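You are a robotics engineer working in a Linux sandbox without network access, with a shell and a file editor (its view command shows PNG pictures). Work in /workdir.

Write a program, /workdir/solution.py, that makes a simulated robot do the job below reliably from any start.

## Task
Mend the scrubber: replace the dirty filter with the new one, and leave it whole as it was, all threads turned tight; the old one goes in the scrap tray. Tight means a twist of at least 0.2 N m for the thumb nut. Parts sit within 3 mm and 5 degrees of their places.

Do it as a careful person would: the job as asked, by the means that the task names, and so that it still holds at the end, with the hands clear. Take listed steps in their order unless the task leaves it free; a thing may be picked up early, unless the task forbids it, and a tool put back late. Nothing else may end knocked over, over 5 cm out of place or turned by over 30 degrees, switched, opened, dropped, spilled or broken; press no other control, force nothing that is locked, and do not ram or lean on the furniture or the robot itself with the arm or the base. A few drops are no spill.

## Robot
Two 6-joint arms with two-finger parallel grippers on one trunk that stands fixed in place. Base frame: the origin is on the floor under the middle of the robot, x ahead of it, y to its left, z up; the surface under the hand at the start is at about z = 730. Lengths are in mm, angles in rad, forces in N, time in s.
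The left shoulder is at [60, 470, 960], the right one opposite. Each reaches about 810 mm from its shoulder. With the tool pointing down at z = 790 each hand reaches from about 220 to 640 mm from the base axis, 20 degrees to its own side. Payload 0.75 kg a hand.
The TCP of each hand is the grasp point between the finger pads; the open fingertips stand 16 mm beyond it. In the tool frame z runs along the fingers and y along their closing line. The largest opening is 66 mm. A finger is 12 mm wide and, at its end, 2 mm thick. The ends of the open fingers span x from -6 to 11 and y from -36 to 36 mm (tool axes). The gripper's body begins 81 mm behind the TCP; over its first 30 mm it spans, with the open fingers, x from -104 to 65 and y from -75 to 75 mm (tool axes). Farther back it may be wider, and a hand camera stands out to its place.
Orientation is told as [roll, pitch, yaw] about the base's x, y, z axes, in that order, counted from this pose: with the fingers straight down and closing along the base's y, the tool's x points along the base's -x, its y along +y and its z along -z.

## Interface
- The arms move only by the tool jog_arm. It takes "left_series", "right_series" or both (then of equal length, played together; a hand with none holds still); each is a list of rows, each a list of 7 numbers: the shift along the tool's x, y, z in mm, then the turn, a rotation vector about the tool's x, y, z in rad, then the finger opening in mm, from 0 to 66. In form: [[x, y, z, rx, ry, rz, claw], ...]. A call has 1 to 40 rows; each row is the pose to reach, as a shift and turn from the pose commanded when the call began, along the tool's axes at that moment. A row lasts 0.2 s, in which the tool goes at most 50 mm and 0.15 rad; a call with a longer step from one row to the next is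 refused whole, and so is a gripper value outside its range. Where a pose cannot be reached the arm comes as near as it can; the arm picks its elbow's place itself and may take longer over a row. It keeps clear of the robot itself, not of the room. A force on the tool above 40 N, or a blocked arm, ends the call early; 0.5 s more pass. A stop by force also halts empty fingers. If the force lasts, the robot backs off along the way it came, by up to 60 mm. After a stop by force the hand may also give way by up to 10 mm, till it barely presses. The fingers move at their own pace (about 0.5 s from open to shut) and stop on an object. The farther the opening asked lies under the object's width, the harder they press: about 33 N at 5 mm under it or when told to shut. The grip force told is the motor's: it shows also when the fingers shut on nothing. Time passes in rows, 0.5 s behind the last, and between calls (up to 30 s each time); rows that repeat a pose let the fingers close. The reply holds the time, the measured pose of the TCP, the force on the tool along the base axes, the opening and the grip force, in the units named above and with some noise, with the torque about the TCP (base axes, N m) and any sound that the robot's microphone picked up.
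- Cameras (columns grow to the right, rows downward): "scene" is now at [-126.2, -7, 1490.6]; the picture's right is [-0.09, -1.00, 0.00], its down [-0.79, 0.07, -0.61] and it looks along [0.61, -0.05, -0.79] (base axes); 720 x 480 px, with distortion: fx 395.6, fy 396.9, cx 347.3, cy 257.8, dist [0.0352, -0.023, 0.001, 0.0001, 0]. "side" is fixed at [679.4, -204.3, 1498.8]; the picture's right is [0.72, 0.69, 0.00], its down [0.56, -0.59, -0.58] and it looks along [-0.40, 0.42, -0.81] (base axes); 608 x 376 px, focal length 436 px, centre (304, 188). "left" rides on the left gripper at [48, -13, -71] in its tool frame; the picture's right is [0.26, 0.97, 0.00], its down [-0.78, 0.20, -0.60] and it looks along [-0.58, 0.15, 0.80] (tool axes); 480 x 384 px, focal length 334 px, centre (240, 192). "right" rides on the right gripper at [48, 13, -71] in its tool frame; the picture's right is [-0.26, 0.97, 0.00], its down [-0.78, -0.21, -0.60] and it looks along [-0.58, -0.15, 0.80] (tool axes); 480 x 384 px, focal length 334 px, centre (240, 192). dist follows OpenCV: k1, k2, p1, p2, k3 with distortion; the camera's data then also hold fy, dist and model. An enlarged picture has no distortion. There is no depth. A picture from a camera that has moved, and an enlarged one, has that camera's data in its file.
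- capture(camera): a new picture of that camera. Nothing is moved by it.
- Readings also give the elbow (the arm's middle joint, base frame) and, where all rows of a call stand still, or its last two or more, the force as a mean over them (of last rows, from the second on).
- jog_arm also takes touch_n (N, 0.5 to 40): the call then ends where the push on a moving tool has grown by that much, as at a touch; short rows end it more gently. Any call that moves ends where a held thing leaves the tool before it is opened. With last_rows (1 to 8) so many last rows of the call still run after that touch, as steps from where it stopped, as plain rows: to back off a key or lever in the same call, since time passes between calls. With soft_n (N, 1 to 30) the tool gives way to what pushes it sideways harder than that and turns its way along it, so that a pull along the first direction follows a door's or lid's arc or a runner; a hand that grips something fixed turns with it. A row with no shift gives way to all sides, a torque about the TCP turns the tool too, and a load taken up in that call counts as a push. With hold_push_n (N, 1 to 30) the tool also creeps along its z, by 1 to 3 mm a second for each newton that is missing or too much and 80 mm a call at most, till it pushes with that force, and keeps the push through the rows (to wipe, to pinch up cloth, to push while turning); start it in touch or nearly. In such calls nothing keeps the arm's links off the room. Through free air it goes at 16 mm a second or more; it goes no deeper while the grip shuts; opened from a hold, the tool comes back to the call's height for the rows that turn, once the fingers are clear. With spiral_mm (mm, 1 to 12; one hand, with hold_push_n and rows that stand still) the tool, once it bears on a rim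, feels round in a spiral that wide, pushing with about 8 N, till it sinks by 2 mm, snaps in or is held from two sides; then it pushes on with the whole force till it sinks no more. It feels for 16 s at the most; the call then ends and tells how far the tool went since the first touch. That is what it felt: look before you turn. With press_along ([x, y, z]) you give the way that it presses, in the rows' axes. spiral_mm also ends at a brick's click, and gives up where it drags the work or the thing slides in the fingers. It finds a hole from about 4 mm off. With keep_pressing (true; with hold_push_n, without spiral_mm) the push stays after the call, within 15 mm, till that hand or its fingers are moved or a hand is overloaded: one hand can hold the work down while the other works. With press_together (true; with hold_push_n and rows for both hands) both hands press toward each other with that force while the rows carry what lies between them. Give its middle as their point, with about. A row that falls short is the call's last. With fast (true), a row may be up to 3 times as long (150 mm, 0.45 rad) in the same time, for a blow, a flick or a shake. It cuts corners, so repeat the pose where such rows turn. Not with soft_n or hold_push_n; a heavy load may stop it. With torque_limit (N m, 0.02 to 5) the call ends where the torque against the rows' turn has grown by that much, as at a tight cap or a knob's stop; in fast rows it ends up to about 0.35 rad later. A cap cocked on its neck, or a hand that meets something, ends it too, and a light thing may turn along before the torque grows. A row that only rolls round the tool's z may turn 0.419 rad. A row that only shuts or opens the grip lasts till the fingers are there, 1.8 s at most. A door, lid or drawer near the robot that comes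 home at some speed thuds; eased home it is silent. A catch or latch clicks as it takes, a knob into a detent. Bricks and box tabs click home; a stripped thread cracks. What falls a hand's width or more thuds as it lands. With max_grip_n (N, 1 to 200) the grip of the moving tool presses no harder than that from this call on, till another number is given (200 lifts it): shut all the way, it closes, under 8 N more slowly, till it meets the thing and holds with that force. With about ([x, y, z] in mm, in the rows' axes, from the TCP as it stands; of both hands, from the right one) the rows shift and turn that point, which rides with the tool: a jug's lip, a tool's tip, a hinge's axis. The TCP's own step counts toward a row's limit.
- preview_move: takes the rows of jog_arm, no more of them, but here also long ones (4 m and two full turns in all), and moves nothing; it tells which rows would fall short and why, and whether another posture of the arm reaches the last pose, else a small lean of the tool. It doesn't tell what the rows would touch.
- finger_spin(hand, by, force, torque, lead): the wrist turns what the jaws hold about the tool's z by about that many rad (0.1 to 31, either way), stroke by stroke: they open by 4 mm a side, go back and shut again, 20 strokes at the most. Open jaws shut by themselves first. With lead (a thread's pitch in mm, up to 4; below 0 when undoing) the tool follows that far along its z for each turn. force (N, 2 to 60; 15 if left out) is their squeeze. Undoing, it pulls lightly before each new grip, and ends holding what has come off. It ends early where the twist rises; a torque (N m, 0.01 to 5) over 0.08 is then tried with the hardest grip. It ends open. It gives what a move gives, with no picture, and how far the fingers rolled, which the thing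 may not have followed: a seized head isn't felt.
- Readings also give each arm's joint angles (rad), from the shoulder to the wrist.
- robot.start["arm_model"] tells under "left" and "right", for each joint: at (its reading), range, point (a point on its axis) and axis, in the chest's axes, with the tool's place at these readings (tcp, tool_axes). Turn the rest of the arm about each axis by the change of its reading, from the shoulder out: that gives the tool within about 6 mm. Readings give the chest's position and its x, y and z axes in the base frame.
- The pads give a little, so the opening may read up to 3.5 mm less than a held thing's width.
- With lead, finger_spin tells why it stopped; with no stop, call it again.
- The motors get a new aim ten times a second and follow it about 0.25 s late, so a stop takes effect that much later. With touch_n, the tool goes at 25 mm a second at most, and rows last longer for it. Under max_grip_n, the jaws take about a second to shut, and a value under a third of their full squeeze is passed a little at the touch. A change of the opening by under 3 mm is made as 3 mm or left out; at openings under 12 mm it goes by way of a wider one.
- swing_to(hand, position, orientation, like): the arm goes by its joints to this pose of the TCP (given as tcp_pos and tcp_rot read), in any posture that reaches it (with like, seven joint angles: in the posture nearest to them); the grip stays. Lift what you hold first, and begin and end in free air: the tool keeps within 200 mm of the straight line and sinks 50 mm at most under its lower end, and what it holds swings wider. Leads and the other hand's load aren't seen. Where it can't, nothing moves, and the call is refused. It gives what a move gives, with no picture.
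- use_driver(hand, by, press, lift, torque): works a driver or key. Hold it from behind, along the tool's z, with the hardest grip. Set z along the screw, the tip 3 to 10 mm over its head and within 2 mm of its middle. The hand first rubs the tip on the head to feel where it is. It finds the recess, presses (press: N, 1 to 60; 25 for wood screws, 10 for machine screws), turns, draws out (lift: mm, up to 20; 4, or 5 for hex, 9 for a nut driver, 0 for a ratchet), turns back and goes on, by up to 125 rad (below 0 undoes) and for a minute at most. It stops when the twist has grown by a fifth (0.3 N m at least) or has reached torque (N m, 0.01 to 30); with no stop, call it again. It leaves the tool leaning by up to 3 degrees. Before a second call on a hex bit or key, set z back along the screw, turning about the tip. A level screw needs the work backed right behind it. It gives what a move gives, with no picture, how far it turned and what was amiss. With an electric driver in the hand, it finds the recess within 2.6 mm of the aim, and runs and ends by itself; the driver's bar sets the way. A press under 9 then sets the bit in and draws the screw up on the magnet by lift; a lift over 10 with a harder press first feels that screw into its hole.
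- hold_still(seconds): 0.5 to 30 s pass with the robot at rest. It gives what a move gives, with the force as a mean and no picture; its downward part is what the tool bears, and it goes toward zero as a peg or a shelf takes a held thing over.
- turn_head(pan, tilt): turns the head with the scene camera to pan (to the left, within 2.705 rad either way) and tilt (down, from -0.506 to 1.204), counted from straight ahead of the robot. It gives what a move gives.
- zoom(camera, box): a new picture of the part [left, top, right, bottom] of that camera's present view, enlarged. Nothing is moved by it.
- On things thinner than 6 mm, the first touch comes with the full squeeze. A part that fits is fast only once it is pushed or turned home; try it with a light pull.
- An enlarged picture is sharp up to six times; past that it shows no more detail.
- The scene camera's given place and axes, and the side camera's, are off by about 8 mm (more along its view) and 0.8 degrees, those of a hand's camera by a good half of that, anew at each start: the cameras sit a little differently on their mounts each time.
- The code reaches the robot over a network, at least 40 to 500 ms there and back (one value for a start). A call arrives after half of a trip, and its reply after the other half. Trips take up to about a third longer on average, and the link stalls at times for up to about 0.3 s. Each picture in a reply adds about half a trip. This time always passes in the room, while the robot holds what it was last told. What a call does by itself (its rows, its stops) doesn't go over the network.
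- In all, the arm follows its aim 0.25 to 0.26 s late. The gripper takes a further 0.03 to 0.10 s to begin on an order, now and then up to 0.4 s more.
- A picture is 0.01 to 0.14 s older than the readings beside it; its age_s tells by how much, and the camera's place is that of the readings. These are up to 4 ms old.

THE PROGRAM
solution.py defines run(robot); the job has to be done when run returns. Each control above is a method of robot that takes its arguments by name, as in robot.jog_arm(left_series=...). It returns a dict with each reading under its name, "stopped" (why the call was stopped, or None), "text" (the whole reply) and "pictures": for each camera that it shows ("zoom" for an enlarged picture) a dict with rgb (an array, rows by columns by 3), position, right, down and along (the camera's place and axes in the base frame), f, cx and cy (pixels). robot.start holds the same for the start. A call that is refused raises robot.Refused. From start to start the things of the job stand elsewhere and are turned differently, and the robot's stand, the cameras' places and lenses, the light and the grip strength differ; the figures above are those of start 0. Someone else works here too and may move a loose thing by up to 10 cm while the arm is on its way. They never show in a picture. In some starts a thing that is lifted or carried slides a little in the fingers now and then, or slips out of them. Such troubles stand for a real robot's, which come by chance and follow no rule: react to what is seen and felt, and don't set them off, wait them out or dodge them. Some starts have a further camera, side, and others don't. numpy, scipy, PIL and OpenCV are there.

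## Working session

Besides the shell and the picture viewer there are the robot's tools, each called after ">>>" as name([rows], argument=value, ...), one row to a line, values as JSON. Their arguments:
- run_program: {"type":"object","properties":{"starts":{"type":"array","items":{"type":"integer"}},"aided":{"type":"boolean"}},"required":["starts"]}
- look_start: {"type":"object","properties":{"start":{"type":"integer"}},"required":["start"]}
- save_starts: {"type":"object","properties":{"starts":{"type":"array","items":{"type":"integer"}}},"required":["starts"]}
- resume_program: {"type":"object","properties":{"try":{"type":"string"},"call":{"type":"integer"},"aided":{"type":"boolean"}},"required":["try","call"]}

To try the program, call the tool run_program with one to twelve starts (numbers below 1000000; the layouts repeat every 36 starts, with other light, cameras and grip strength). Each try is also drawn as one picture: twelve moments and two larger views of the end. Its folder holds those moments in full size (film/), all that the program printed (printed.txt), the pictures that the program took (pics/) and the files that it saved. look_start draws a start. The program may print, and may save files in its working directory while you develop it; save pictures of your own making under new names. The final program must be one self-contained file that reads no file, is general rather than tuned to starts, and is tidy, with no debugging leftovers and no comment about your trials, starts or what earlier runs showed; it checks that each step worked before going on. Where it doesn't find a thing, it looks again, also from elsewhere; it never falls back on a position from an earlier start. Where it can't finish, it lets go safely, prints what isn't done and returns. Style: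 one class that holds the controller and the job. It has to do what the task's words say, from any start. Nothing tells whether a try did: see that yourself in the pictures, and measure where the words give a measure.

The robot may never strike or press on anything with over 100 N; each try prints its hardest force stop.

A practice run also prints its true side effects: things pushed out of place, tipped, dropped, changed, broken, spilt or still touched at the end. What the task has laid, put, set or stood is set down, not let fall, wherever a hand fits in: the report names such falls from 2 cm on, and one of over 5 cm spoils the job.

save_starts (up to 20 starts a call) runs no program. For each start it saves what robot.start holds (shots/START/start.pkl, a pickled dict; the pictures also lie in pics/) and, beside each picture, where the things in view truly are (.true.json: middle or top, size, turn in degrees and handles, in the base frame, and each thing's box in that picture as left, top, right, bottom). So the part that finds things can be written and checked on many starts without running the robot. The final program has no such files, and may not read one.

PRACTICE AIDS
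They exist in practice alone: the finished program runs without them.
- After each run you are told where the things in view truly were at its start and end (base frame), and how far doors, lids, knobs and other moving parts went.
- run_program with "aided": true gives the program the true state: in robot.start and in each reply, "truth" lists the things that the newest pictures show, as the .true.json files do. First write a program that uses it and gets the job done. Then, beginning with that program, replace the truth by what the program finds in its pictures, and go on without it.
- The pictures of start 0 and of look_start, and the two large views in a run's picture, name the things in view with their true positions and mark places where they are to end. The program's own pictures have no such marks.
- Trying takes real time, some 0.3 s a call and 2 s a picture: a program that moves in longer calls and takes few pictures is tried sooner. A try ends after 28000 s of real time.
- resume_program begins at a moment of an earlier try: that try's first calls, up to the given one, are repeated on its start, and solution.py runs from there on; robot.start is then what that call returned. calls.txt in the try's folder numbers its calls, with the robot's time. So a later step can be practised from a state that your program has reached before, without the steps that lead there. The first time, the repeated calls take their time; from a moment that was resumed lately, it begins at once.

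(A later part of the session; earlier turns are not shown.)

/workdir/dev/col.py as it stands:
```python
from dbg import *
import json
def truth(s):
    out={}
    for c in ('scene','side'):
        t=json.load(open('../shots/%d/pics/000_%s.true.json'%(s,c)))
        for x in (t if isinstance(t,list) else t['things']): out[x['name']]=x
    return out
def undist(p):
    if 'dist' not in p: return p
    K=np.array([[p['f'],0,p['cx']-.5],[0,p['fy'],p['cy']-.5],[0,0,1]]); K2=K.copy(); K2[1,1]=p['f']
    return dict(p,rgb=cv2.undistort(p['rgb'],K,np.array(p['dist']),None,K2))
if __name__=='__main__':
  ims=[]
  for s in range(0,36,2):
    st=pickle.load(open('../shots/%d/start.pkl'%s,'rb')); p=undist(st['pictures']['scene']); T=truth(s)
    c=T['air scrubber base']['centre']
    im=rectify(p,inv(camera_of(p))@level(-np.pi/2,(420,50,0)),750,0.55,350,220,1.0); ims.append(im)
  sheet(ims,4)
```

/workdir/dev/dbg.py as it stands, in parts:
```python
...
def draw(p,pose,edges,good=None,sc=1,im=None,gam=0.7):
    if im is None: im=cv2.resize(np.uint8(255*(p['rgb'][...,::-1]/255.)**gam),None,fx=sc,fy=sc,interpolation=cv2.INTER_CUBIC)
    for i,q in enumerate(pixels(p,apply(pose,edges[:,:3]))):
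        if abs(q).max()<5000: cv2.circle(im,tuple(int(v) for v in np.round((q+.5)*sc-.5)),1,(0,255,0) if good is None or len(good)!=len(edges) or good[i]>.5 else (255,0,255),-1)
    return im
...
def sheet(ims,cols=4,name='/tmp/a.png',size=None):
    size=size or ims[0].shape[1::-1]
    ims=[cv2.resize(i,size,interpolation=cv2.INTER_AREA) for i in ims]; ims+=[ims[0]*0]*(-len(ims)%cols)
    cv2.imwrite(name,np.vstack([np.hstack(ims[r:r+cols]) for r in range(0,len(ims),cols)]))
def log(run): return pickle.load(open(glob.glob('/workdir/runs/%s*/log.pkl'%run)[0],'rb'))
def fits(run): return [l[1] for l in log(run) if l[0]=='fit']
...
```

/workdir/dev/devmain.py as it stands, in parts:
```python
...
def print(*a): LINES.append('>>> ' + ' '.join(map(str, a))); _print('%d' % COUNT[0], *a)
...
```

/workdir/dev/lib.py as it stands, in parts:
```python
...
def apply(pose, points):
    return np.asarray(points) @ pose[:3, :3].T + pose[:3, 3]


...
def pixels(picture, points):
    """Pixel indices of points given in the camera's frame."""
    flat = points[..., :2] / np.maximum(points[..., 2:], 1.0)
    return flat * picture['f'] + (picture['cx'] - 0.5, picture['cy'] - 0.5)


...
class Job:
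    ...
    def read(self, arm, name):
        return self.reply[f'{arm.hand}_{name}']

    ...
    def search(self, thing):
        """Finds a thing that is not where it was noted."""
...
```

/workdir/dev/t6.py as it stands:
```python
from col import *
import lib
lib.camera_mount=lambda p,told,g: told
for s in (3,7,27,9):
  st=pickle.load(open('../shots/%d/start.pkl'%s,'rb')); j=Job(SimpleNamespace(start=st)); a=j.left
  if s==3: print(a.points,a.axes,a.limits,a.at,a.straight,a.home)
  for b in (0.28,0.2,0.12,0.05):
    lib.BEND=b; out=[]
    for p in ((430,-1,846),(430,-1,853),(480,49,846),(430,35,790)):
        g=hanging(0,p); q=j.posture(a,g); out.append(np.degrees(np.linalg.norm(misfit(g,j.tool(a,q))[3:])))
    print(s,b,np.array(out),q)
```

```bash
cd /workdir/runs/013_start36 && ls | head -30; grep -n "=====" trace.txt; awk '/===== 9/,0' trace.txt | cut -c1-190 | head -150
```

```text
calls.txt
ck_0_0.pkl
ck_10_362.pkl
ck_10_388.pkl
ck_10_397.pkl
ck_10_406.pkl
ck_10_415.pkl
ck_10_425.pkl
ck_10_429.pkl
ck_10_438.pkl
ck_1_27.pkl
ck_2_70.pkl
ck_3_118.pkl
ck_4_137.pkl
ck_5_158.pkl
ck_6_183.pkl
ck_7_230.pkl
ck_8_252.pkl
ck_9_286.pkl
film
film.png
log.pkl
pics
printed.txt
solution.py
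trace.txt
2:0 t0 ===== 0 find the scrubber
13:27 t65 ===== 1 take off the left nut
57:70 t164 ===== 2 take off the right nut
104:118 t272 ===== 3 take off the fan
129:137 t305 ===== 4 take off the cartridge
158:158 t342 ===== 5 lay the dirty filter in the scrap tray
187:183 t387 ===== 6 fit the new filter
237:230 t473 ===== 7 fit the cartridge
265:252 t514 ===== 8 fit the fan
306:286 t568 ===== 9 tighten the left nut
401:362 t715 ===== 10 tighten the right nut
435:388 t761 ===== 10 tighten the right nut
443:397 t785 ===== 10 tighten the right nut
451:406 t809 ===== 10 tighten the right nut
459:415 t834 ===== 10 tighten the right nut
471:425 t858 ===== 10 tighten the right nut
476:429 t870 ===== 10 tighten the right nut
484:438 t893 ===== 10 tighten the right nut
286 t568 ===== 9 tighten the left nut
286 t568 plan left nut left 0 [ 0.4  0.  21.8] [245.1 119.6 736.9] y-44 t0.0
288 t572 look left left nut True #104 0.71 [ 0.  -0.1 -0.7 -0.4  0.1 -0. ] [245.  119.5 736.2] y-44 t0.0
289 t575 settle 1 True [ 1.1 -0.9 -0.3  0.  -0.1 -0.2]
290 t575 look left left nut True #105 0.48 [-0.6  0.3  1.4  0.  -0.4  0. ] [244.8 120.1 737.6] y-44 t0.0
291 t578 move  [246.9 118.9 758.8] [-1.8  0.9  0.6 -0.1  0.   0.2] [-1.3, 3.0, 2.0]
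293 t580 settle 2 True [ 0.1  0.   1.4 -0.7 -0.2 -0.1]
294 t582 roll J7 0.365 gap 24.6 32.6 F [-3.2, 4.1, 2.3] M 0.0 [245.1 119.8 757.8]
295 t583    TRUE nut 246,119,760,156,1
295 t583 move  [245.  121.  772.7] [ 0.2 -1.2  0.  -0.3 -0.1  0.2] [0.4, -1.1, -3.6]
296 t583 hold left nut True #106 0.47 [ 0.   0.2  0.7  0.2 -0.8 -0. ] [ 0.2  0.1  2.3 -0.1 -1.7  0.5]
297 t590    TRUE nut 380,120,864,-53,1
298 t591    TRUE nut 383,118,847,-53,1
299 t593    TRUE nut 381,120,846,-53,1
299 t593 settle 2 True [-0.1 -0.1 -0.  -0.3 -0.  -0.4]
300 t593 hold left nut True #107 0.57 [ 0.1 -0.2  0.6  0.3  0.4 -0. ] [ 0.3 -0.2  2.9  0.1 -1.3  0.5]
300 t593 sight left True #108 0.75 [ 0.3  0.1 -0.   0.3  0.2 -0.1] s1 [377.5  87.2 741.1] -90.3 [ 22  -1  -4 -62  20 -62]
301 t595    TRUE nut 380,120,844,-53,1
303 t597    TRUE nut 380,118,843,-53,1
304 t599 settle 4 True [ 0.2 -0.2  0.6 -0.2 -0.2  0.3]
305 t600 STOP stopped in row 5 (left hand): the force on the tool changed by as much as was asked; the commanded pose now li
305 t600    TRUE nut 380,121,835,-53,0
305 t600 move press [376.8 124.5 848.2] [ 0.7 -1.2 -3.1 -0.4 -0.3  0.2] [-2.0, 1.6, -1.2]
306 t600 hold left nut True #109 0.58 [ 0.4  0.4 -0.3 -0.1  1.5  0. ] [0.7 0.2 2.6 0.  0.2 0.5]
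306 t600 sight left True #110 0.72 [ 0.4  0.3  0.2  0.3 -0.   0.1] s1 [377.4  87.1 741.1] -90.3 [ 22  -1  -4 -61  20 -62]
307 t603    TRUE nut 381,120,843,-53,0
307 t603 move  [377.6 123.4 855.4] [ 0.2 -0.5  2.9 -0.5 -0.4  0.1] [-0.6, -0.1, -3.8]
308 t603 hold left nut True #111 0.54 [-0.2 -0.1  0.2 -0.1  0.6  0. ] [ 0.5  0.1  2.9 -0.   0.7  0.5]
308 t603 sight left True #112 0.74 [-0.2 -0.   0.2  0.2 -0.1 -0.2] s1 [377.1  87.4 741. ] -90.4 [ 22  -1  -3 -61  20 -62]
309 t605 STOP stopped in row 2 (left hand): the force on the tool changed by as much as was asked; the commanded pose now li
309 t605 move press [378.6 122.1 855.2] [ -1.    1.3 -10.2  -0.    0.    0.1] [-0.3, 0.7, -1.3]
310 t605 hold left nut True #113 0.62 [-0.1  0.  -0.   0.   0.1  0. ] [ 0.5  0.2  2.8 -0.   0.9  0.5]
310 t605 sight left True #114 0.74 [-0.2 -0.1 -0.2  0.1  0.  -0.1] s0 [377.   87.4 741. ] -90.4 [ 22  -1  -4 -61  20 -62]
311 t607    TRUE nut 379,121,843,-53,0
311 t607 move  [375.5 124.9 855.7] [ 2.  -1.4  2.3 -0.4 -0.5  0.1] [5.4, -5.0, -1.2]
312 t608    TRUE nut 381,119,843,-53,1
312 t608 settle 1 True [-0.6  0.4  1.9  0.2  0.3  0.1]
313 t608 hold left nut True #115 0.55 [ 0.1 -0.  -0.1 -0.  -0.2  0. ] [ 0.6  0.1  2.8 -0.   0.7  0.5]
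313 t608 sight left True #116 0.77 [ 0.   0.1 -0.1  0.2 -0.2 -0. ] s0 [377.   87.6 741. ] -90.4 [ 22  -1  -4 -61  20 -62]
315 t611 settle 2 True [ 0.3  0.1  0.4  0.3  0.3 -0.1]
316 t614 STOP stopped in row 9 (left hand): the force on the tool changed by as much as was asked; the commanded pose now li
316 t614    TRUE nut 380,120,838,-53,1
316 t614 move press [376.8 122.9 850.3] [ 0.6  0.5 -5.3  0.2 -0.  -0. ] [1.1, -0.6, 2.8]
317 t614 hold left nut True #117 0.59 [-0.   0.   0.1  0.   0.  -0. ] [ 0.5  0.1  2.8 -0.   0.7  0.5]
317 t614 sight left True #118 0.74 [ 0.5  0.2 -0.1  0.1 -0.1  0. ] s0 [377.   87.3 740.9] -90.4 [ 21  -1  -3 -61  20 -62]
318 t618    TRUE nut 380,120,837,-7,1
318 t618 roll J7 -2.738 gap 25.0 14.3 F [0.2, 0.0, -0.6] M -0.01 [376.6 123.5 850.1]
319 t622    TRUE nut 380,121,835,-17,0
320 t622 rise 7.17 exp 5.63 #119 0.55 [-0.5  0.1  1.5 -0.  -0.2 -0. ]
322 t625 settle 2 True [-0.4 -0.   1.4  0.3  0.3 -0. ]
323 t631    TRUE base 379,85,787,-91,1; fan 378,84,817,-91,1; cart 379,84,798,-91,1; new 379,85,778,-91,1; nut 378,120,837,29,1
323 t631 roll J7 -2.736 gap 25.2 9.7 F [0.0, -1.2, -0.1] M 0.04 [376.7 122.9 853.4]
324 t635    TRUE base 380,85,785,-90,0; fan 381,85,815,-90,0; cart 381,85,796,-90,0; new 380,85,776,-90,0; nut 380,121,834,29,0
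325 t635 rise 4.73 exp 5.53 #120 0.54 [-1.  -0.  -0.8  0.  -0.1  0. ]
326 t637 settle 1 True [ 0.8 -0.3  0.5  0.3  0.  -0.2]
327 t641    TRUE nut 380,121,834,75,0
327 t641 roll J7 -2.730 gap 25.2 9.8 F [1.4, -0.1, 1.0] M -0.01 [377.7 124.  850.5]
329 t645 rise 3.93 exp 4.25 #121 0.51 [-1.  -0.2 -0.3  0.1 -0.2  0. ]
330 t650    TRUE nut 379,122,833,123,1
330 t650 roll J7 -2.721 gap 25.1 9.2 F [-0.9, 1.6, -0.4] M 0.03 [376.8 124.2 849.5]
332 t654 rise 4.25 exp 3.23 #122 0.56 [-0.6 -0.4  1.   0.1  0.   0. ]
333 t660    TRUE fan 379,85,815,-90,1; cart 379,85,796,-90,1; nut 378,121,832,170,1
333 t660 roll J7 -2.736 gap 25.0 9.5 F [1.6, -0.6, 0.3] M 0.04 [376.8 123.9 848.4]
335 t664 rise 3.07 exp 2.87 #123 0.49 [-0.9 -0.3  0.2  0.1  0.  -0. ]
336 t669    TRUE nut 379,121,832,-143,0
336 t669 roll J7 -2.730 gap 25.2 9.3 F [0.0, 0.7, 0.1] M 0.01 [377. 124. 848.]
338 t673 rise 2.11 exp 2.10 #124 0.50 [-0.8 -0.2  0.   0.1 -0.  -0. ]
339 t675 settle 1 True [ 0.9 -0.2  1.   0.1 -0.2 -0.4]
340 t680    TRUE nut 379,121,831,-97,0
340 t680 roll J7 -2.731 gap 25.2 9.6 F [-1.7, 0.9, 0.1] M 0.04 [377.1 123.3 847.4]
342 t684 rise 0.93 exp 1.23 #125 0.49 [-1.1 -0.1 -0.3  0.1 -0.1  0. ]
343 t689 STOP stopped in row 15 (left hand): the torque grew by the amount asked; the commanded pose is now the measured one
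343 t689    TRUE nut 379,121,830,-28,0
343 t689 roll J7 -2.698 gap 25.3 10.1 F [1.2, -0.1, 0.1] M -0.09 [377.8 123.3 847.4]
345 t693 rise 0.83 exp 0.22 #126 0.50 [-0.9 -0.5  0.6 -0.1 -0.1  0. ]
346 t694 roll J7 2.749 gap 24.8 32.9 F [1.8, -1.5, 0.6] M -0.03 [377.2 123.2 847.2]
347 t696    TRUE nut 380,121,829,-37,0
347 t696 roll J7 2.585 gap 24.7 32.9 F [0.2, 0.7, -0.3] M 0.24 [377.3 123.1 847.2]
348 t697 roll J7 2.524 gap 24.8 33.1 F [-1.2, 0.8, -0.1] M 0.22 [377.3 123.8 847.2]
349 t698 roll J7 2.456 gap 24.8 32.7 F [-1.8, 3.0, 0.6] M 0.22 [377.4 123.8 847.1]
350 t700    TRUE nut 380,121,829,-39,0
350 t700 roll J7 2.385 gap 24.7 33.3 F [1.1, -1.1, -0.4] M 0.3 [377.4 123.6 847.1]
351 t701    TRUE nut 380,121,829,-41,0
351 t701 roll J7 2.342 gap 24.7 33.3 F [-1.9, 1.5, -0.3] M 0.29 [377.4 123.6 847.1]
352 t702 roll J7 2.310 gap 24.6 32.1 F [-2.1, 0.2, -0.1] M 0.3 [377.4 123.6 847.1]
353 t704    TRUE nut 380,121,829,-43,0
353 t704 roll J7 2.276 gap 24.6 33.3 F [-0.5, 0.7, 0.5] M 0.3 [377.4 123.7 847.2]
354 t705 roll J7 2.236 gap 24.4 33.3 F [-0.9, 0.9, -0.1] M 0.27 [377.5 123.7 847.1]
355 t706 roll J7 2.201 gap 24.4 33.1 F [-1.2, 0.7, 0.4] M 0.25 [377.4 123.6 847.2]
356 t708 roll J7 2.162 gap 24.4 33.0 F [-3.1, 1.9, 0.5] M 0.22 [377.3 123.6 847. ]
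357 t709    TRUE nut 380,121,829,-45,0
357 t709 roll J7 2.108 gap 24.6 32.4 F [-0.9, -0.4, 0.2] M 0.19 [377.3 123.3 847.1]
358 t710 roll J7 2.039 gap 24.6 33.3 F [-0.9, 0.6, -0.2] M 0.32 [377.3 123.4 847. ]
359 t712 roll J7 2.004 gap 24.6 33.3 F [-0.7, 0.3, -0.8] M 0.31 [377.3 123.6 847.1]
361 t713 rise 0.01 exp 0.00 #127 0.49 [-0.9  0.1  0.  -0.   0.   0. ]
362 t715 ===== 10 tighten the right nut
362 t715 plan right nut left 0 [ 0.4  0.  21.8] [286.7 119.8 738.6] y-45 t0.0
364 t720 look left right nut True #128 0.76 [ 2.3 -0.3 -3.  -0.4  0.2 -0. ] [288.2 117.9 735.7] y-45 t0.0
365 t723 settle 1 True [ 0.7 -0.6  2.3 -0.  -0.1 -0.2]
366 t723 look left right nut True #129 0.50 [-1.   0.3  1.7 -0.2 -0.1 -0. ] [287.6 118.8 737.4] y-45 t0.0
367 t725 move  [289.6 119.1 760.7] [-1.7 -0.5 -1.5 -0.2 -0.1 -0.3] [0.1, -0.3, 2.0]
368 t727 settle 1 True [ 0.8 -0.3  0.  -0.4 -0.2  0. ]
369 t728 roll J7 0.265 gap 24.4 33.3 F [-0.7, 2.4, 1.9] M 0.05 [285.9 119.6 759.1]
370 t729    TRUE nut 289,115,761,163,0
370 t729 move  [285.9 119.1 774.7] [ 0.   0.6 -0.6  0.2  0.1  0.2] [1.5, -3.4, -4.0]
371 t729 hold right nut True #130 0.47 [-0.2 -0.3  0.8 -0.  -0.7  0. ] [ 2.4  0.3  0.9 -0.3 -1.5  0.2]
372 t736    TRUE nut 381,50,865,-50,1
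373 t738    TRUE nut 380,44,848,-50,0
374 t739    TRUE nut 380,47,846,-50,1
374 t739 settle 2 True [ 0.7 -0.1 -0.1 -0.1 -0.2 -0.1]
375 t739 hold right nut True #131 0.57 [-0.1  0.  -0.2  0.   0.6  0. ] [ 2.3  0.3  0.7 -0.2 -0.9  0.2]
375 t739 sight left True #132 0.68 [-0.9 -0.1 -0.3 -0.1 -0.  -0.3] s2 [376.7  88.1 740.8] -90.7 [ 22  -2  -1 -61  18 -60]
377 t742    TRUE nut 381,47,844,-51,1
378 t743    TRUE nut 379,49,844,-51,1
379 t745    TRUE nut 380,47,844,-50,1
380 t746 settle 5 True [ 0.1  0.5  0.8 -0.1  0.1  0. ]
381 t748 STOP stopped in row 8 (left hand): the force on the tool changed by as much as was asked; the commanded pose now li
381 t748    TRUE nut 380,47,838,-51,0
381 t748 move press [376.9  49.4 851.7] [ 0.1  0.9 -4.7  0.2  0.3  0.4] [-0.4, 0.2, 3.1]
382 t748 hold right nut True #133 0.58 [-0.2 -0.   0.4  0.   0.1  0. ] [ 2.1  0.3  1.1 -0.2 -0.8  0.2]
382 t748 sight left True #134 0.68 [-0.3  0.1  0.2 -0.  -0.  -0. ] s0 [376.8  88.3 740.7] -90.7 [ 22  -2  -1 -61  18 -60]
383 t752    TRUE nut 379,46,838,-5,0
383 t752 roll J7 -2.737 gap 24.7 14.6 F [-1.9, 2.7, 0.4] M 0.01 [375.9  49.2 851.9]
384 t756    TRUE nut 389,54,832,72,31
385 t756 rise None exp 5.63 #135 0.26 [ 0.4  1.2 -3.6 -0.2  0.  -0. ]
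386 t756 rise None exp 5.63 #136 0.25 [ 0.2  1.3 -2.4 -0.2  0.1  0. ]
>>> Trying again: the right nut is not on its stud.
388 t761    TRUE nut 388,56,832,73,33
388 t761 move  [377.   50.7 885.3] [ 1.9 -0.3  5.6 -0.6 -0.5 -0.3] [-0.7, 0.7, -3.2]
388 t761 ===== 10 tighten the right nut
390 t766 spots right nut 0.31 [456.7 129.9 740.7] y-91 t0.0; 0.17 [467.6  58.9 740.6] y-91 t0.0; 0.05 [431.   48.5 740.9] y-91 t0.0; 0.03 [427.9 109.8 740.8] y-91 t0.0
392 t771 look left right nut False #141 0.22 [-10.8 -38.3  -2.4   0.1  -0.2   0. ] [456.7 129.9 740.7] y-91 t0.0
393 t771 look left right nut True #142 0.77 [ 11.8  43.   16.6 -52.5  -0.5   0. ] [499.6 117.5 757.3] y-91 t52.5
393 t771 plan right nut left 0.6 [ 9.5  0.  18.7] [499.6 117.5 757.3] y180 t52.5
395 t780 look left right nut False #143 0.12 [34.  20.2  1.2 -0.1  1.  -0. ] [499.6 117.5 757.3] y180 t52.5
>>> Trying again: the right nut is no longer where it was.
397 t785 move  [502.9 119.9 879.6] [ 3.2 -2.5  5.   0.4  0.4 -0.5] [12.1, -6.0, -0.7]
397 t785 ===== 10 tighten the right nut
399 t791 spots right nut 0.32 [456.7 129.9 740.7] y-91 t0.0; 0.17 [467.6  58.9 740.6] y-91 t0.0; 0.05 [430.9  48.5 740.9] y-91 t0.0; 0.03 [422.4 126.6 740.7] y-91 t0.0
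401 t795 look left right nut False #148 0.25 [-10.5 -38.4  -3.7   0.2  -0.6   0. ] [456.7 129.9 740.7] y-91 t0.0
402 t795 look left right nut True #149 0.77 [  6.5  41.2  18.7 -53.3  -0.6  -0. ] [497.8 122.8 759.4] y-91 t53.3
402 t795 plan right nut left 0.6 [ 9.5  0.  18.7] [497.8 122.8 759.4] y180 t53.3
404 t805 look left right nut False #150 0.12 [32.1 20.1  2.2 -0.3  0.4 -0. ] [497.8 122.8 759.4] y180 t53.3
>>> Trying again: the right nut is no longer where it was.
406 t809 move  [504.5 124.1 883. ] [ 0.  -0.1  3.4  0.8  0.5 -0.8] [12.1, -6.2, -0.7]
406 t809 ===== 10 tighten the right nut
408 t815 spots right nut 0.32 [456.7 129.8 740.7] y-91 t0.0; 0.16 [472.1  55.9 740.8] y-91 t0.0; 0.05 [430.9  48.5 740.9] y-91 t0.0; 0.04 [460.6 128.7 740.2] y-91 t0.0
410 t820 look left right nut False #155 0.25 [-10.9 -38.8  -1.7  -0.1  -0.3   0. ] [456.7 129.8 740.7] y-91 t0.0
411 t820 look left right nut True #156 0.75 [  0.6  42.   17.5 -53.   -0.9  -0. ] [498.7 128.8 758.2] y-91 t53.0
411 t820 plan right nut left 0.6 [ 9.5  0.  18.7] [498.7 128.8 758.2] y180 t53.0
```

```bash
cd /workdir/runs/013_start39 && ls; awk '/===== 2/,0' trace.txt | cut -c1-190 | head -40; cd ../../dev; python t6.py
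```

```text
calls.txt
ck_0_0.pkl
ck_1_17.pkl
ck_2_100.pkl
ck_2_109.pkl
ck_2_119.pkl
ck_2_129.pkl
ck_2_138.pkl
ck_2_148.pkl
ck_2_68.pkl
ck_2_90.pkl
film
film.png
log.pkl
pics
printed.txt
solution.py
trace.txt
68 t144 ===== 2 take off the right nut
72 t156 settle 3 True [-0.1  0.3 -2.1  1.6  1.4  0.2]
73 t156 sight left True #25 0.73 [ 0.   0.7 -0.3  0.   0.1  0. ] s1 [430.   34.6 739.5] -90.4 [ 13   5  -8 -27   2  40]
74 t158 settle 1 True [ 0.7 -0.2 -1.9  1.4  1.1  0. ]
75 t162    TRUE nut 431,-2,831,-136,1
75 t162 roll J7 2.739 gap 24.6 33.3 F [-6.5, 8.4, 0.1] M -0.02 [430.1  -0.6 847.1]
77 t166 rise 0.52 exp 0.87 #26 0.52 [ 0.3 -0.4 -0.4  0.  -0.1  0. ]
84 t174 settle 7 True [-0.5  1.2 -0.9  2.1  1.7  0.3]
85 t178    TRUE base 408,14,792,-43,6; fan 406,17,821,-42,6; cart 408,15,802,-43,6; old 409,13,783,-43,6; nut 431,-6,841,177,6
85 t178 roll J7 2.741 gap 24.6 33.5 F [1.6, -2.1, 0.1] M -0.05 [430.6  -7.  858. ]
86 t182    TRUE base 411,13,790,-43,5; fan 412,16,820,-43,5; cart 412,14,801,-43,5; old 411,13,781,-43,5; nut 437,-8,838,177,5
87 t182 rise None exp 1.57 #27 0.23 [ 1.7 -0.1 -2.8  0.   0.1  0. ]
88 t182 rise None exp 1.57 #28 0.25 [ 1.9 -0.1 -2.9 -0.   0.1  0. ]
>>> Trying again: the right nut is not on its stud.
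90 t186 move  [432.1  -7.5 905.4] [ 0.  -0.7  3.6  1.3  0.9  0.3] [1.5, -1.4, -3.3]
90 t186 ===== 2 take off the right nut
92 t192 spots right nut 0.31 [516.8  -8.3 739.5] y-90 t0.0; 0.04 [462.2  52.6 739.5] y-90 t0.0; 0.03 [436.3  28.7 739.5] y-90 t0.0
94 t197 look right right nut False #32 0.21 [  7.8 -35.9  -2.2   0.3   0.4   0. ] [516.8  -8.3 739.5] y-90 t0.0
95 t197 look right right nut True #33 0.68 [ -9.2  23.7  22.6 -43.3   0.1  -0. ] [540.6   0.7 762.1] y-90 t43.3
95 t197 plan right nut left 0.6 [ 9.5  0.  18.7] [540.6   0.7 762.1] y144 t43.3
98 t210 look left right nut False #34 0.13 [16.7 23.   0.2 -0.2  0.  -0. ] [540.6   0.7 762.1] y144 t43.3
>>> Trying again: the right nut is no longer where it was.
100 t212 move  [543.2  14.5 827.3] [ 3.6 -1.6 45.  -4.5  3.1 -1.7] [10.8, -7.3, -0.7]
100 t212 ===== 2 take off the right nut
102 t218 spots right nut 0.31 [516.9  -7.9 739.5] y90 t0.0; 0.04 [461.9  52.2 739.5] y90 t0.0; 0.04 [436.8  30.1 739.9] y90 t0.0
104 t224 look right right nut False #38 0.22 [-7.7 35.5 -4.1 -0.3 -0.8 -0. ] [516.9  -7.9 739.5] y90 t0.0
105 t224 look right right nut True #39 0.30 [ -7.5 -29.9  30.   21.8  -3.3  -0.1] [546.8 -15.6 769.4] y90 t22.1
105 t224 plan right nut right 0.6 [ 9.5  0.  18.7] [546.8 -15.6 769.4] y-138 t22.1
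107 t233 look right right nut False #40 0.16 [ 31.1 -11.8   2.8   0.1   0.2  -0. ] [546.8 -15.6 769.4] y-138 t22.1
>>> Trying again: the right nut is no longer where it was.
109 t237 move  [543.1 -30.2 895.1] [-0.2 -0.1 -7.3  0.   1.4 -2.1] [8.6, 5.9, -0.5]
109 t237 ===== 2 take off the right nut
111 t242 spots right nut 0.32 [516.9  -8.6 739.5] y-90 t0.0; 0.05 [455.2  57.7 739.2] y-90 t0.0; 0.03 [436.8  30.1 739.9] y-90 t0.0
113 t248 look right right nut False #44 0.12 [ 11.5 -24.6  -3.5  -0.1   0.    0. ] [516.9  -8.6 739.5] y-90 t0.0
114 t248 look right right nut True #45 0.67 [-15.4  20.9  24.5 -42.8  -0.1  -0. ] [537.9   6.6 764. ] y-90 t42.8
114 t248 plan right nut left 0.6 [ 9.5  0.  18.7] [537.9   6.6 764. ] y143 t42.8
117 t260 look left right nut False #46 0.14 [11.6 26.   1.2 -0.4  0.3 -0. ] [537.9   6.6 764. ] y143 t42.8
>>> Trying again: the right nut is no longer where it was.
119 t264 move  [542.1  17.2 882.3] [-2.   1.  -3.8  0.3  1.8  1.5] [6.6, -4.3, -0.1]
119 t264 ===== 2 take off the right nut
[[  60.1  470.1  911.6]
 [  60.1  470.1  959.7]
 [ 122.6  395.2 1249.6]
 [ 250.   242.3 1268.9]
 [ 313.7  165.8 1278.6]
 [ 312.9  166.9 1173.9]] [[ 0.    0.   -1.  ]
 [ 0.77  0.64  0.  ]
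 [ 0.77  0.64  0.  ]
 [-0.64  0.76 -0.1 ]
 [ 0.77  0.64  0.  ]
 [ 0.01 -0.01  1.  ]] [[-3.05  3.05]
 [-1.82  1.22]
 [ 0.03  3.11]
 [-3.05  3.05]
 [-1.83  2.2 ]
 [-3.05  3.05]] [ 0.88  0.13  1.35 -0.    1.68  0.87] 0.19592748149569728 [[  -1.      0.     -0.01  312.2 ]
 [   0.      1.      0.01  167.8 ]
 [   0.01    0.01   -1.   1078.9 ]
 [   0.      0.      0.      1.  ]]
3 0.28 [1.48 1.78 0.27 0.  ] [0.87 0.99 0.87 0.   1.28 0.87]
3 0.2 [10.6   0.95  0.    0.  ] [0.87 0.99 0.87 0.   1.28 0.87]
3 0.12 [0.5  0.63 0.   0.  ] [0.87 0.99 0.87 0.   1.28 0.87]
3 0.05 [0.5  0.63 0.   0.  ] [0.87 0.99 0.87 0.   1.28 0.87]
7 0.28 [1.49 1.79 0.29 0.  ] [0.87 0.99 0.87 0.   1.28 0.86]
7 0.2 [10.23  0.96  0.    0.  ] [0.87 0.99 0.87 0.   1.28 0.86]
7 0.12 [0.52 8.76 0.   0.  ] [0.87 0.99 0.87 0.   1.28 0.86]
7 0.05 [0.52 0.64 0.   0.  ] [0.87 0.99 0.87 0.   1.28 0.86]
27 0.28 [1.47 1.76 0.25 0.  ] [0.87 0.99 0.87 0.   1.28 0.87]
27 0.2 [10.25  0.93  0.    0.  ] [0.87 0.99 0.87 0.   1.28 0.87]
27 0.12 [0.49 0.62 0.   0.  ] [0.87 0.99 0.87 0.   1.28 0.87]
27 0.05 [0.49 0.62 0.   0.  ] [0.87 0.99 0.87 0.   1.28 0.87]
9 0.28 [1.43 1.73 0.22 0.  ] [0.87 0.99 0.87 0.   1.28 0.86]
9 0.2 [0.6  0.89 0.   0.  ] [0.87 0.99 0.87 0.   1.28 0.86]
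9 0.12 [ 0.46 10.03  0.    0.  ] [0.87 0.99 0.87 0.   1.28 0.86]
9 0.05 [0.46 0.58 0.   0.  ] [0.87 0.99 0.87 0.   1.28 0.86]
```

```bash
cd /workdir/dev && cat dbg.py col.py; ls ../runs/013_start36/pics | head -20; python - <<'E'
import pickle
L=pickle.load(open('../runs/013_start36/log.pkl','rb'))
n=0
for l in L:
    if l[0]!='fit':
        n+=1
        if n in (305,): print(l[2]['text'][:1500]); print(l[2]['truth'])
E
```

```text
from lib import *
import pickle,glob
np.set_printoptions(precision=2,suppress=True,linewidth=200)
def draw(p,pose,edges,good=None,sc=1,im=None,gam=0.7):
    if im is None: im=cv2.resize(np.uint8(255*(p['rgb'][...,::-1]/255.)**gam),None,fx=sc,fy=sc,interpolation=cv2.INTER_CUBIC)
    for i,q in enumerate(pixels(p,apply(pose,edges[:,:3]))):
        if abs(q).max()<5000: cv2.circle(im,tuple(int(v) for v in np.round((q+.5)*sc-.5)),1,(0,255,0) if good is None or len(good)!=len(edges) or good[i]>.5 else (255,0,255),-1)
    return im
def rectify(p,pose,z=0,s=8,a=56,b=36,gam=0.7):
    X,Y=np.meshgrid(np.arange(-a,a,1/s),np.arange(b,-b,-1/s))
    u=pixels(p,apply(pose,np.stack([X,Y,z+0*X],-1))).astype(np.float32)
    return np.uint8(255*(cv2.remap(np.ascontiguousarray(p['rgb'][...,::-1]),u,None,cv2.INTER_CUBIC)/255.)**gam)
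def sheet(ims,cols=4,name='/tmp/a.png',size=None):
    size=size or ims[0].shape[1::-1]
    ims=[cv2.resize(i,size,interpolation=cv2.INTER_AREA) for i in ims]; ims+=[ims[0]*0]*(-len(ims)%cols)
    cv2.imwrite(name,np.vstack([np.hstack(ims[r:r+cols]) for r in range(0,len(ims),cols)]))
def log(run): return pickle.load(open(glob.glob('/workdir/runs/%s*/log.pkl'%run)[0],'rb'))
def fits(run): return [l[1] for l in log(run) if l[0]=='fit']
def show(run,ids,cols=3,sc=1.3,name='/tmp/a.png'):
    F=fits(run); ims=[]
    for i in ids:
        f=F[i]; im=draw(f['pic'],f['fit']['pose'],f['fit']['edges'],f['fit']['good'],sc); cv2.putText(im,'#%d %.2f'%(i,f['fit']['share']),(5,20),0,.7,(0,255,255),2); ims.append(im)
    sheet(ims,cols,name)
if __name__=='__main__':
    import sys; ids=[int(a) for a in sys.argv[2:]]; show(sys.argv[1],ids,3 if len(ids)>4 else 2,1.2 if len(ids)>4 else 1.6)
from dbg import *
import json
def truth(s):
    out={}
    for c in ('scene','side'):
        t=json.load(open('../shots/%d/pics/000_%s.true.json'%(s,c)))
        for x in (t if isinstance(t,list) else t['things']): out[x['name']]=x
    return out
def undist(p):
    if 'dist' not in p: return p
    K=np.array([[p['f'],0,p['cx']-.5],[0,p['fy'],p['cy']-.5],[0,0,1]]); K2=K.copy(); K2[1,1]=p['f']
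    return dict(p,rgb=cv2.undistort(p['rgb'],K,np.array(p['dist']),None,K2))
if __name__=='__main__':
  ims=[]
  for s in range(0,36,2):
    st=pickle.load(open('../shots/%d/start.pkl'%s,'rb')); p=undist(st['pictures']['scene']); T=truth(s)
    c=T['air scrubber base']['centre']
    im=rectify(p,inv(camera_of(p))@level(-np.pi/2,(420,50,0)),750,0.55,350,220,1.0); ims.append(im)
  sheet(ims,4)
000_left.json
000_left.png
000_right.json
000_right.png
000_scene.json
000_scene.png
000_side.json
000_side.png
005_scene.json
005_scene.png
006_zoom.json
006_zoom.png
009_left.json
009_left.png
011_left.json
011_left.png
014_left.json
014_left.png
018_scene.json
018_scene.png
time: 600.5
left_tcp_pos: [378.3, 122.1, 847.0]
left_tcp_rot: [0.047, 0.026, 1.969]
left_wrist_force: [-2.0, 1.6, -1.2]
left_moment: [-0.16, -0.1, -0.03]
left_finger_gap: 24.6
left_grasp_force: 32.4
left_joint angles: [0.808, 0.538, 0.0, 1.522, 0.061, 1.075, 2.747]
left_elbow: [202.0, 322.0, 1186.9]
right_tcp_pos: [287.4, -364.8, 1003.1]
right_tcp_rot: [0.065, 0.047, -0.056]
right_wrist_force: [0.2, -0.8, -0.6]
right_moment: [0.01, 0.03, 0.0]
right_finger_gap: 65.8
right_grasp_force: 0.0
right_joint angles: [0.372, -0.328, 0.0, 2.105, 0.08, 1.384, 0.412]
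right_elbow: [22.0, -485.1, 1262.7]
left joints allow a turn about the tool's z of: [5.76, -0.175]
chest position: [0.1, -0.2, 960.1]
chest axes: [[1.0, 0.0, 0.0], [0.0, 1.0, 0.0], [0.0, 0.0, 1.0]]
head pan, tilt: [0.051, 0.951]
stopped in row 5 (left hand): the force on the tool changed by as much as was asked; the commanded pose now lies on the row's line, as far along as the tool got
[{'name': 'filter', 'centre': [380.0, 85.0, 776.0], 'size': [92.0, 54.0, 18.0], 'yaw': -90.0, 'tilt': 0, 'foot_top_z': [767.0, 785.0]}, {'name': 'carbon cartridge', 'centre': [381.0, 84.0, 796.0], 'size': [92.0, 54.0, 22.0], 'yaw': -90.0, 'tilt': 0, 'foot_top_z': [785.0, 807.0]}, {'name': 'scrubber fan', 'centre': [380.0, 85.0, 815.0], 'size': [92.0, 54.0, 16.0], 'yaw': -90.0, 'tilt': 0, 'foot_top_z': [807.0, 823.0]}, {'name': 'thumb nut', 'centre': [380.0, 121.0, 835.0], 'size': [26.0, 26.0, 13.0], 'yaw': -53.0, 'tilt': 0, 'foot_top_z': [829.0, 842.0]}, {'name': 'thumb nut', 'centre': [289.0, 115.0, 745.0], 'size': [26.0, 26.0, 13.0], 'yaw': 163.0, 'tilt': 0, 'foot_top_z': [739.0, 752.0]}, {'name': 'dirty filter', 'centre': [412.0, 241.0, 752.0], 'size': [92.0, 54.0, 18.0], 'yaw': 1.0, 'tilt': 0, 'foot_top_z': [743.0, 761.0]}, {'name': 'scrap', 'top': [400.0, 250.0, 743.0], 'size': [99.0, 134.0], 'yaw': -90.0}, {'name': 'air scrubber base', 'centre': [380.0, 85.0, 785.0], 'size': [112.0, 76.0, 92.0], 'yaw': -90.0, 'tilt': 0, 'foot_top_z': [739.0, 831.0]}, {'name': 'air scrubber project board', 'centre': [445.0, 85.0, 737.0], 'size': [464.0, 570.0, 15.0], 'yaw': -90.0, 'tilt': 0, 'foot_top_z': [730.0, 745.0]}, {'name': 'scrap tray', 'centre': [400.0, 250.0, 751.0], 'size': [105.0, 140.0, 24.0], 'yaw': -90.0, 'tilt': 0, 'foot_top_z': [739.0, 763.0]}, {'name': 'scrubber leaflet', 'centre':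 [624.0, 85.0, 872.0], 'size': [420.0, 193.0, 265.0], 'yaw': -90.0, 'tilt': 0, 'foot_top_z': [739.0, 1004.0]}, {'name': 'pump spray bottle', 'centre': [290.0, 367.0, 785.0], 'size': [36.0, 36.0, 110.0], 'yaw': -90.0, 'tilt': 0, 'foot_top_z': [730.0, 840.0]}, {'name': 'cleaning caddy', 'centre': [325.0, -271.0, 747.0], 'size': [196.0, 250.0, 34.0], 'yaw': -90.0, 'tilt': 0, 'foot_top_z': [730.0, 764.0]}, {'name': 'switch lead plug', 'centre': [276.0, -497.0, 735.0], 'size': [14.0, 10.0, 29.0], 'yaw': 180.0, 'tilt': 90, 'foot_top_z': [730.0, 740.0]}, {'name': 'motor lead plug', 'centre': [388.0, -457.0, 735.0], 'size': [14.0, 10.0, 29.0], 'yaw': -90.0, 'tilt': 90, 'foot_top_z': [730.0, 740.0]}, {'name': 'adhesive cap', 'centre': [222.0, 365.0, 742.0], 'size': [29.0, 29.0, 24.0], 'yaw': -90.0, 'tilt': 0, 'foot_top_z': [730.0, 754.0]}]
```

```bash
cd /workdir/dev && cat >> dbg.py <<'E'
def withrgb(run,f):
    d=glob.glob('/workdir/runs/%s*'%run)[0]
    c=f['call']
    while True:
        g=[x for x in glob.glob('%s/pics/%03d_*.png'%(d,c))]
        if g: break
        c-=1
    p=dict(f['pic'],rgb=np.ascontiguousarray(cv2.imread(g[0])[...,::-1]))
    if 'mask' in p: p['mask']=np.unpackbits(p['mask'])[:p['rgb'].shape[0]*p['rgb'].shape[1]].reshape(p['rgb'].shape[:2])>0
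    return p
def crop(run,ids,sc=4,half=75,cols=3,name='/tmp/a.png'):
    F=fits(run); ims=[]
    for i in ids:
        f=F[i]; p=withrgb(run,f); im=draw(p,f['fit']['pose'],f['fit']['edges'],f['fit']['good'],sc)
        c=(pixels(p,apply(f['fit']['pose'],[0,0,8]))*sc).astype(int); h=half*sc
        im=cv2.copyMakeBorder(im,h,h,h,h,0)[c[1]:c[1]+2*h,c[0]:c[0]+2*h].copy()
        cv2.putText(im,'#%d %.2f'%(i,f['fit']['share']),(5,20),0,.7,(0,255,255),2); ims.append(im)
    sheet(ims,cols,name)
E
sed -i "s/f=F\[i\]; im=draw(f\['pic'\]/f=F[i]; im=draw(withrgb(run,f)/" dbg.py
python - <<'E'
import re
s=open('/workdir/dev/dbg.py').read()
m=re.search(r"if __name__=='__main__':\n.*\n",s)
s=s.replace(m.group(0),'')+m.group(0)
open('/workdir/dev/dbg.py','w').write(s)
E
python -c "
from dbg import *
crop('013_start36',[105,109,117,121,127,133],4,70)"
```

```text
(no output)
```

View /tmp/a.png

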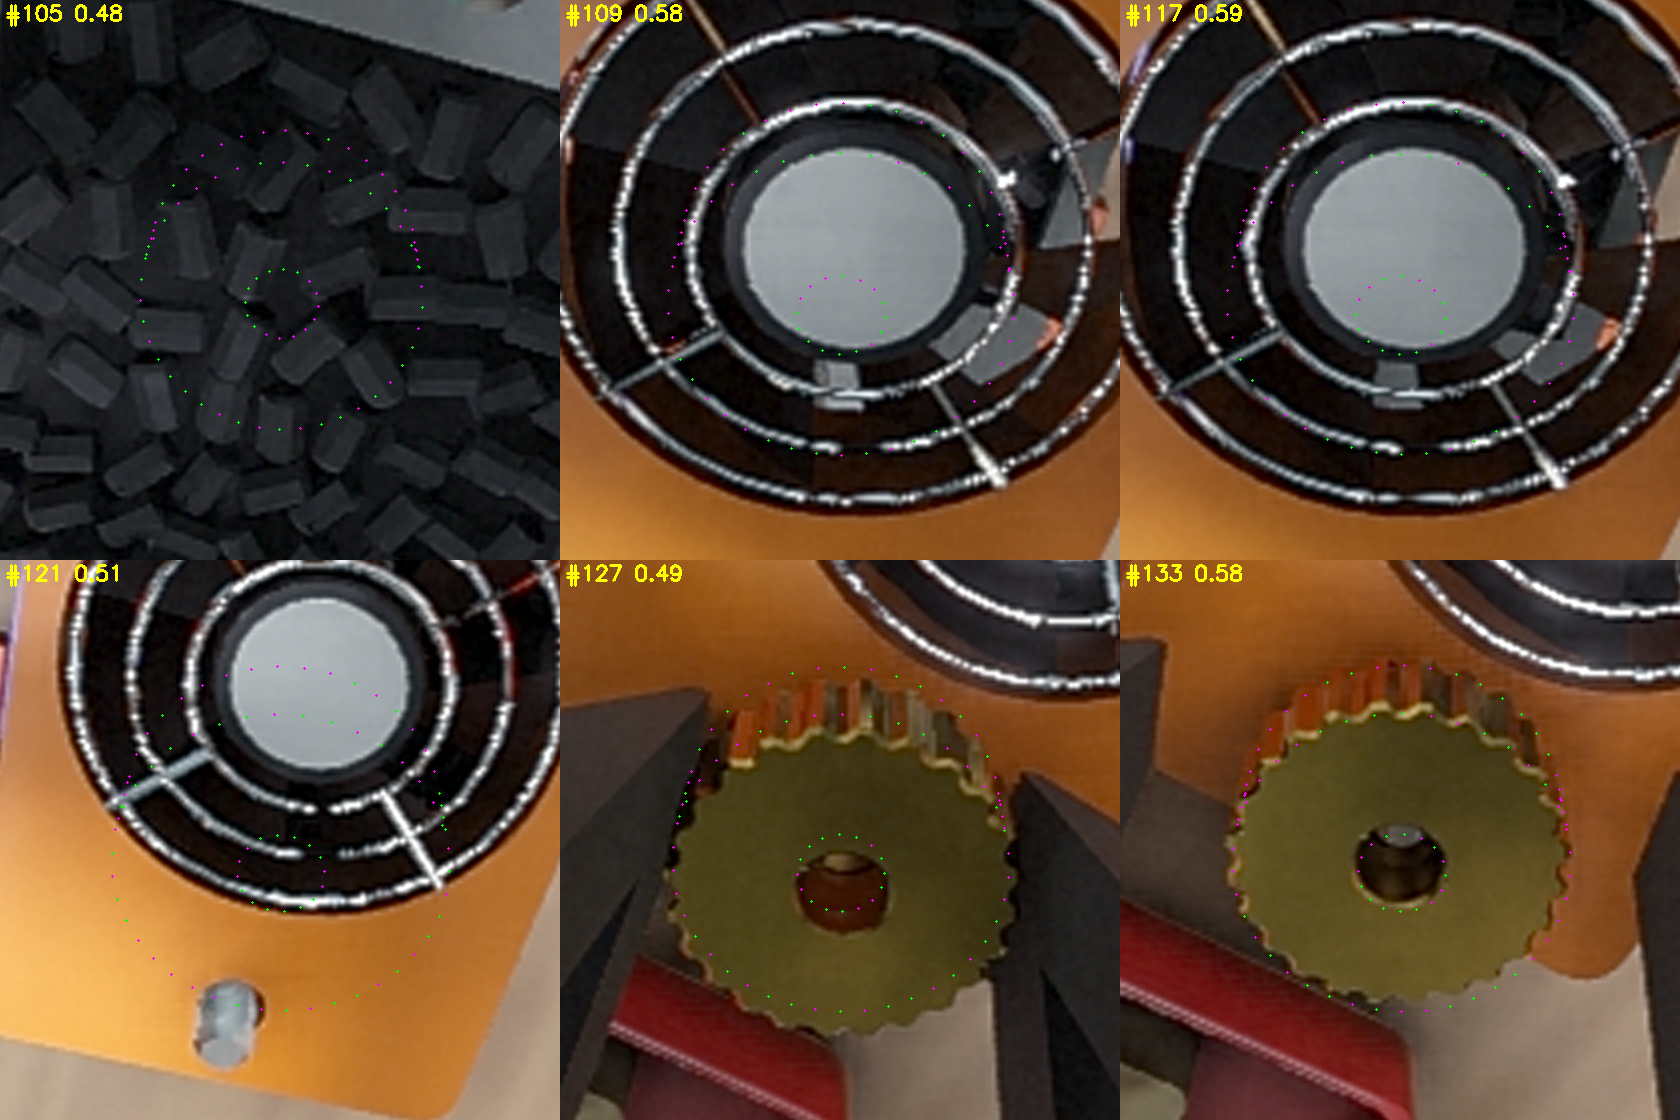

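```bash
cd /workdir/dev && head -20 ../runs/013_start36/calls.txt | cut -c1-100; tail -3 ../runs/013_start36/calls.txt | cut -c1-100; ls ../runs/013_start36/pics/*.png | wc -l; ls ../runs/013_start36/pics/*.png | tail -3; python - <<'E'
from dbg import *
L=[l for l in log('013_start36') if l[0]!='fit']
print(len(L),[(i+1,l[0]) for i,l in enumerate(L) if l[0] in('capture','zoom')][:14], sum(l[0] in('capture','zoom') for l in L))
E
ls ../runs/013_start36/pics/*.png | head -20 | xargs -n1 basename | tr '\n' ' '
```

```text
1 2.4 s jog_arm
2 6.2 s jog_arm
3 7.6 s turn_head
4 7.8 s capture
5 8.1 s zoom
6 13.0 s jog_arm
7 13.2 s capture
8 17.2 s jog_arm
9 17.4 s capture
10 21.5 s jog_arm
11 21.7 s capture
12 29.0 s jog_arm
13 30.2 s turn_head
14 30.5 s capture
15 30.8 s zoom
16 35.8 s jog_arm
17 36.1 s capture
18 40.0 s jog_arm
19 40.2 s capture
20 44.5 s jog_arm
446 915.2 s jog_arm
447 918.1 s jog_arm
448 924.3 s jog_arm
139
../runs/013_start36/pics/493_left.png
../runs/013_start36/pics/494_left.png
../runs/013_start36/pics/496_left.png
448 [(4, 'capture'), (5, 'zoom'), (7, 'capture'), (9, 'capture'), (11, 'capture'), (14, 'capture'), (15, 'zoom'), (17, 'capture'), (19, 'capture'), (21, 'capture'), (24, 'capture'), (26, 'capture'), (30, 'capture'), (37, 'capture')] 135
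000_left.png 000_right.png 000_scene.png 000_side.png 005_scene.png 006_zoom.png 009_left.png 011_left.png 014_left.png 018_scene.png 019_zoom.png 022_left.png 024_left.png 027_left.png 031_right.png 034_right.png 040_left.png 049_left.png 053_left.png 059_left.png 
```

```bash
cd /workdir/dev && python - <<'E'
s=open('dbg.py').read()
a=s.index('def withrgb'); b=s.index("    p=dict(f['pic'],rgb")
s=s[:a]+'''import functools,os
@functools.lru_cache(None)
def picmap(run):
    d=glob.glob('/workdir/runs/%s*'%run)[0]
    files=sorted([g for g in glob.glob(d+'/pics/*.png') if not os.path.basename(g).startswith('000')],key=lambda g:int(os.path.basename(g).split('_')[0]))
    L=[l for l in log(run) if l[0]!='fit']
    first=min([l[1]['call'] for l in log(run) if l[0]=='fit' ][:1])
    calls=[i+1 for i,l in enumerate(L) if l[0] in('capture','zoom')]
    off=first-[c for c in calls][0] if first>20 else 0
    return [c+off for c in calls],files[-len(calls):]
def withrgb(run,f):
    calls,files=picmap(run)
    g=[files[max(i for i,c in enumerate(calls) if c<=f['call'])]]
'''+s[b:]
open('dbg.py','w').write(s)
E
python -c "
from dbg import *
crop('013_start36',[105,109,117,121,127,133],4,70)"; head -13 ../runs/013_start36/trace.txt | cut -c1-220
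```

```text
0 t0    TRUE base 380,85,785,-90,0; tray 400,250,751,-90,0; fan 380,85,815,-90,0; cart 380,85,796,-90,0; old 380,85,776,-90,0; new 361,-36,748,-140,0; nut 380,121,829,-90,0 380,49,829,-90,0
0 t0 ===== 0 find the scrubber
5 t8 spots scrubber 0.28 [389.9  78.5 742.1] y90 t0.0; 0.06 [571.9 -36.9 739.8] y90 t0.0
7 t13 sight left True #2 0.47 [-13.  -22.9  -7.7  -2.9   5.8   4.6] s7 [391.4  58.2 739.6] -88.9 [-11 -18  -2  21 -89 -80]
9 t17 sight left False #3 0.51 [ 0.1  0.7  5.5 -0.  -2.5  2.1] s86 [391.4  58.2 739.6] -88.9 [-11 -18  -2  21 -89 -80]
11 t22 sight left False #4 0.41 [-3.1  3.7  5.6  1.2 -0.1  0.2] s42 [391.4  58.2 739.6] -88.9 [-11 -18  -2  21 -89 -80]
15 t30 spots scrubber 0.15 [380.8  94.3 744.6] y-89 t0.0; 0.08 [581.1 -37.6 740.3] y-70 t0.0; 0.05 [458.9 -91.  739.3] y-79 t0.0
17 t36 sight left True #8 0.69 [ 17.  -11.   -1.5  -2.2  -2.9   4.6] s2 [382.7  94.3 738.9] -88.9 [  6  -4   6 -63  13 -53]
19 t40 sight left True #9 0.75 [-0.7 -0.3  0.5  0.1 -0.1  0.1] s1 [382.9  94.1 739.8] -88.8 [  6   0  -2 -63  19 -53]
21 t44 sight left True #10 0.69 [ 0.4 -0.3  0.  -0.1  0.   0.1] s0 [383.8  93.6 739.9] -89.0 [  5   2  -6 -63  20 -58]
24 t57 sight right True #11 0.67 [ 18.7 -13.   -0.7  -3.4  -0.1  -3.5] s5 [378.6  86.3 739.4] -89.6 [ 26  16 -30 -47 -23 -28]
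26 t60 sight right True #12 0.75 [-1.4  0.1 -0.4 -0.7  0.   0.5] s6 [378.4  86.2 739.2] -89.6 [ 31   5  -7 -54 -34 -17]
27 t65 ===== 1 take off the left nut
```

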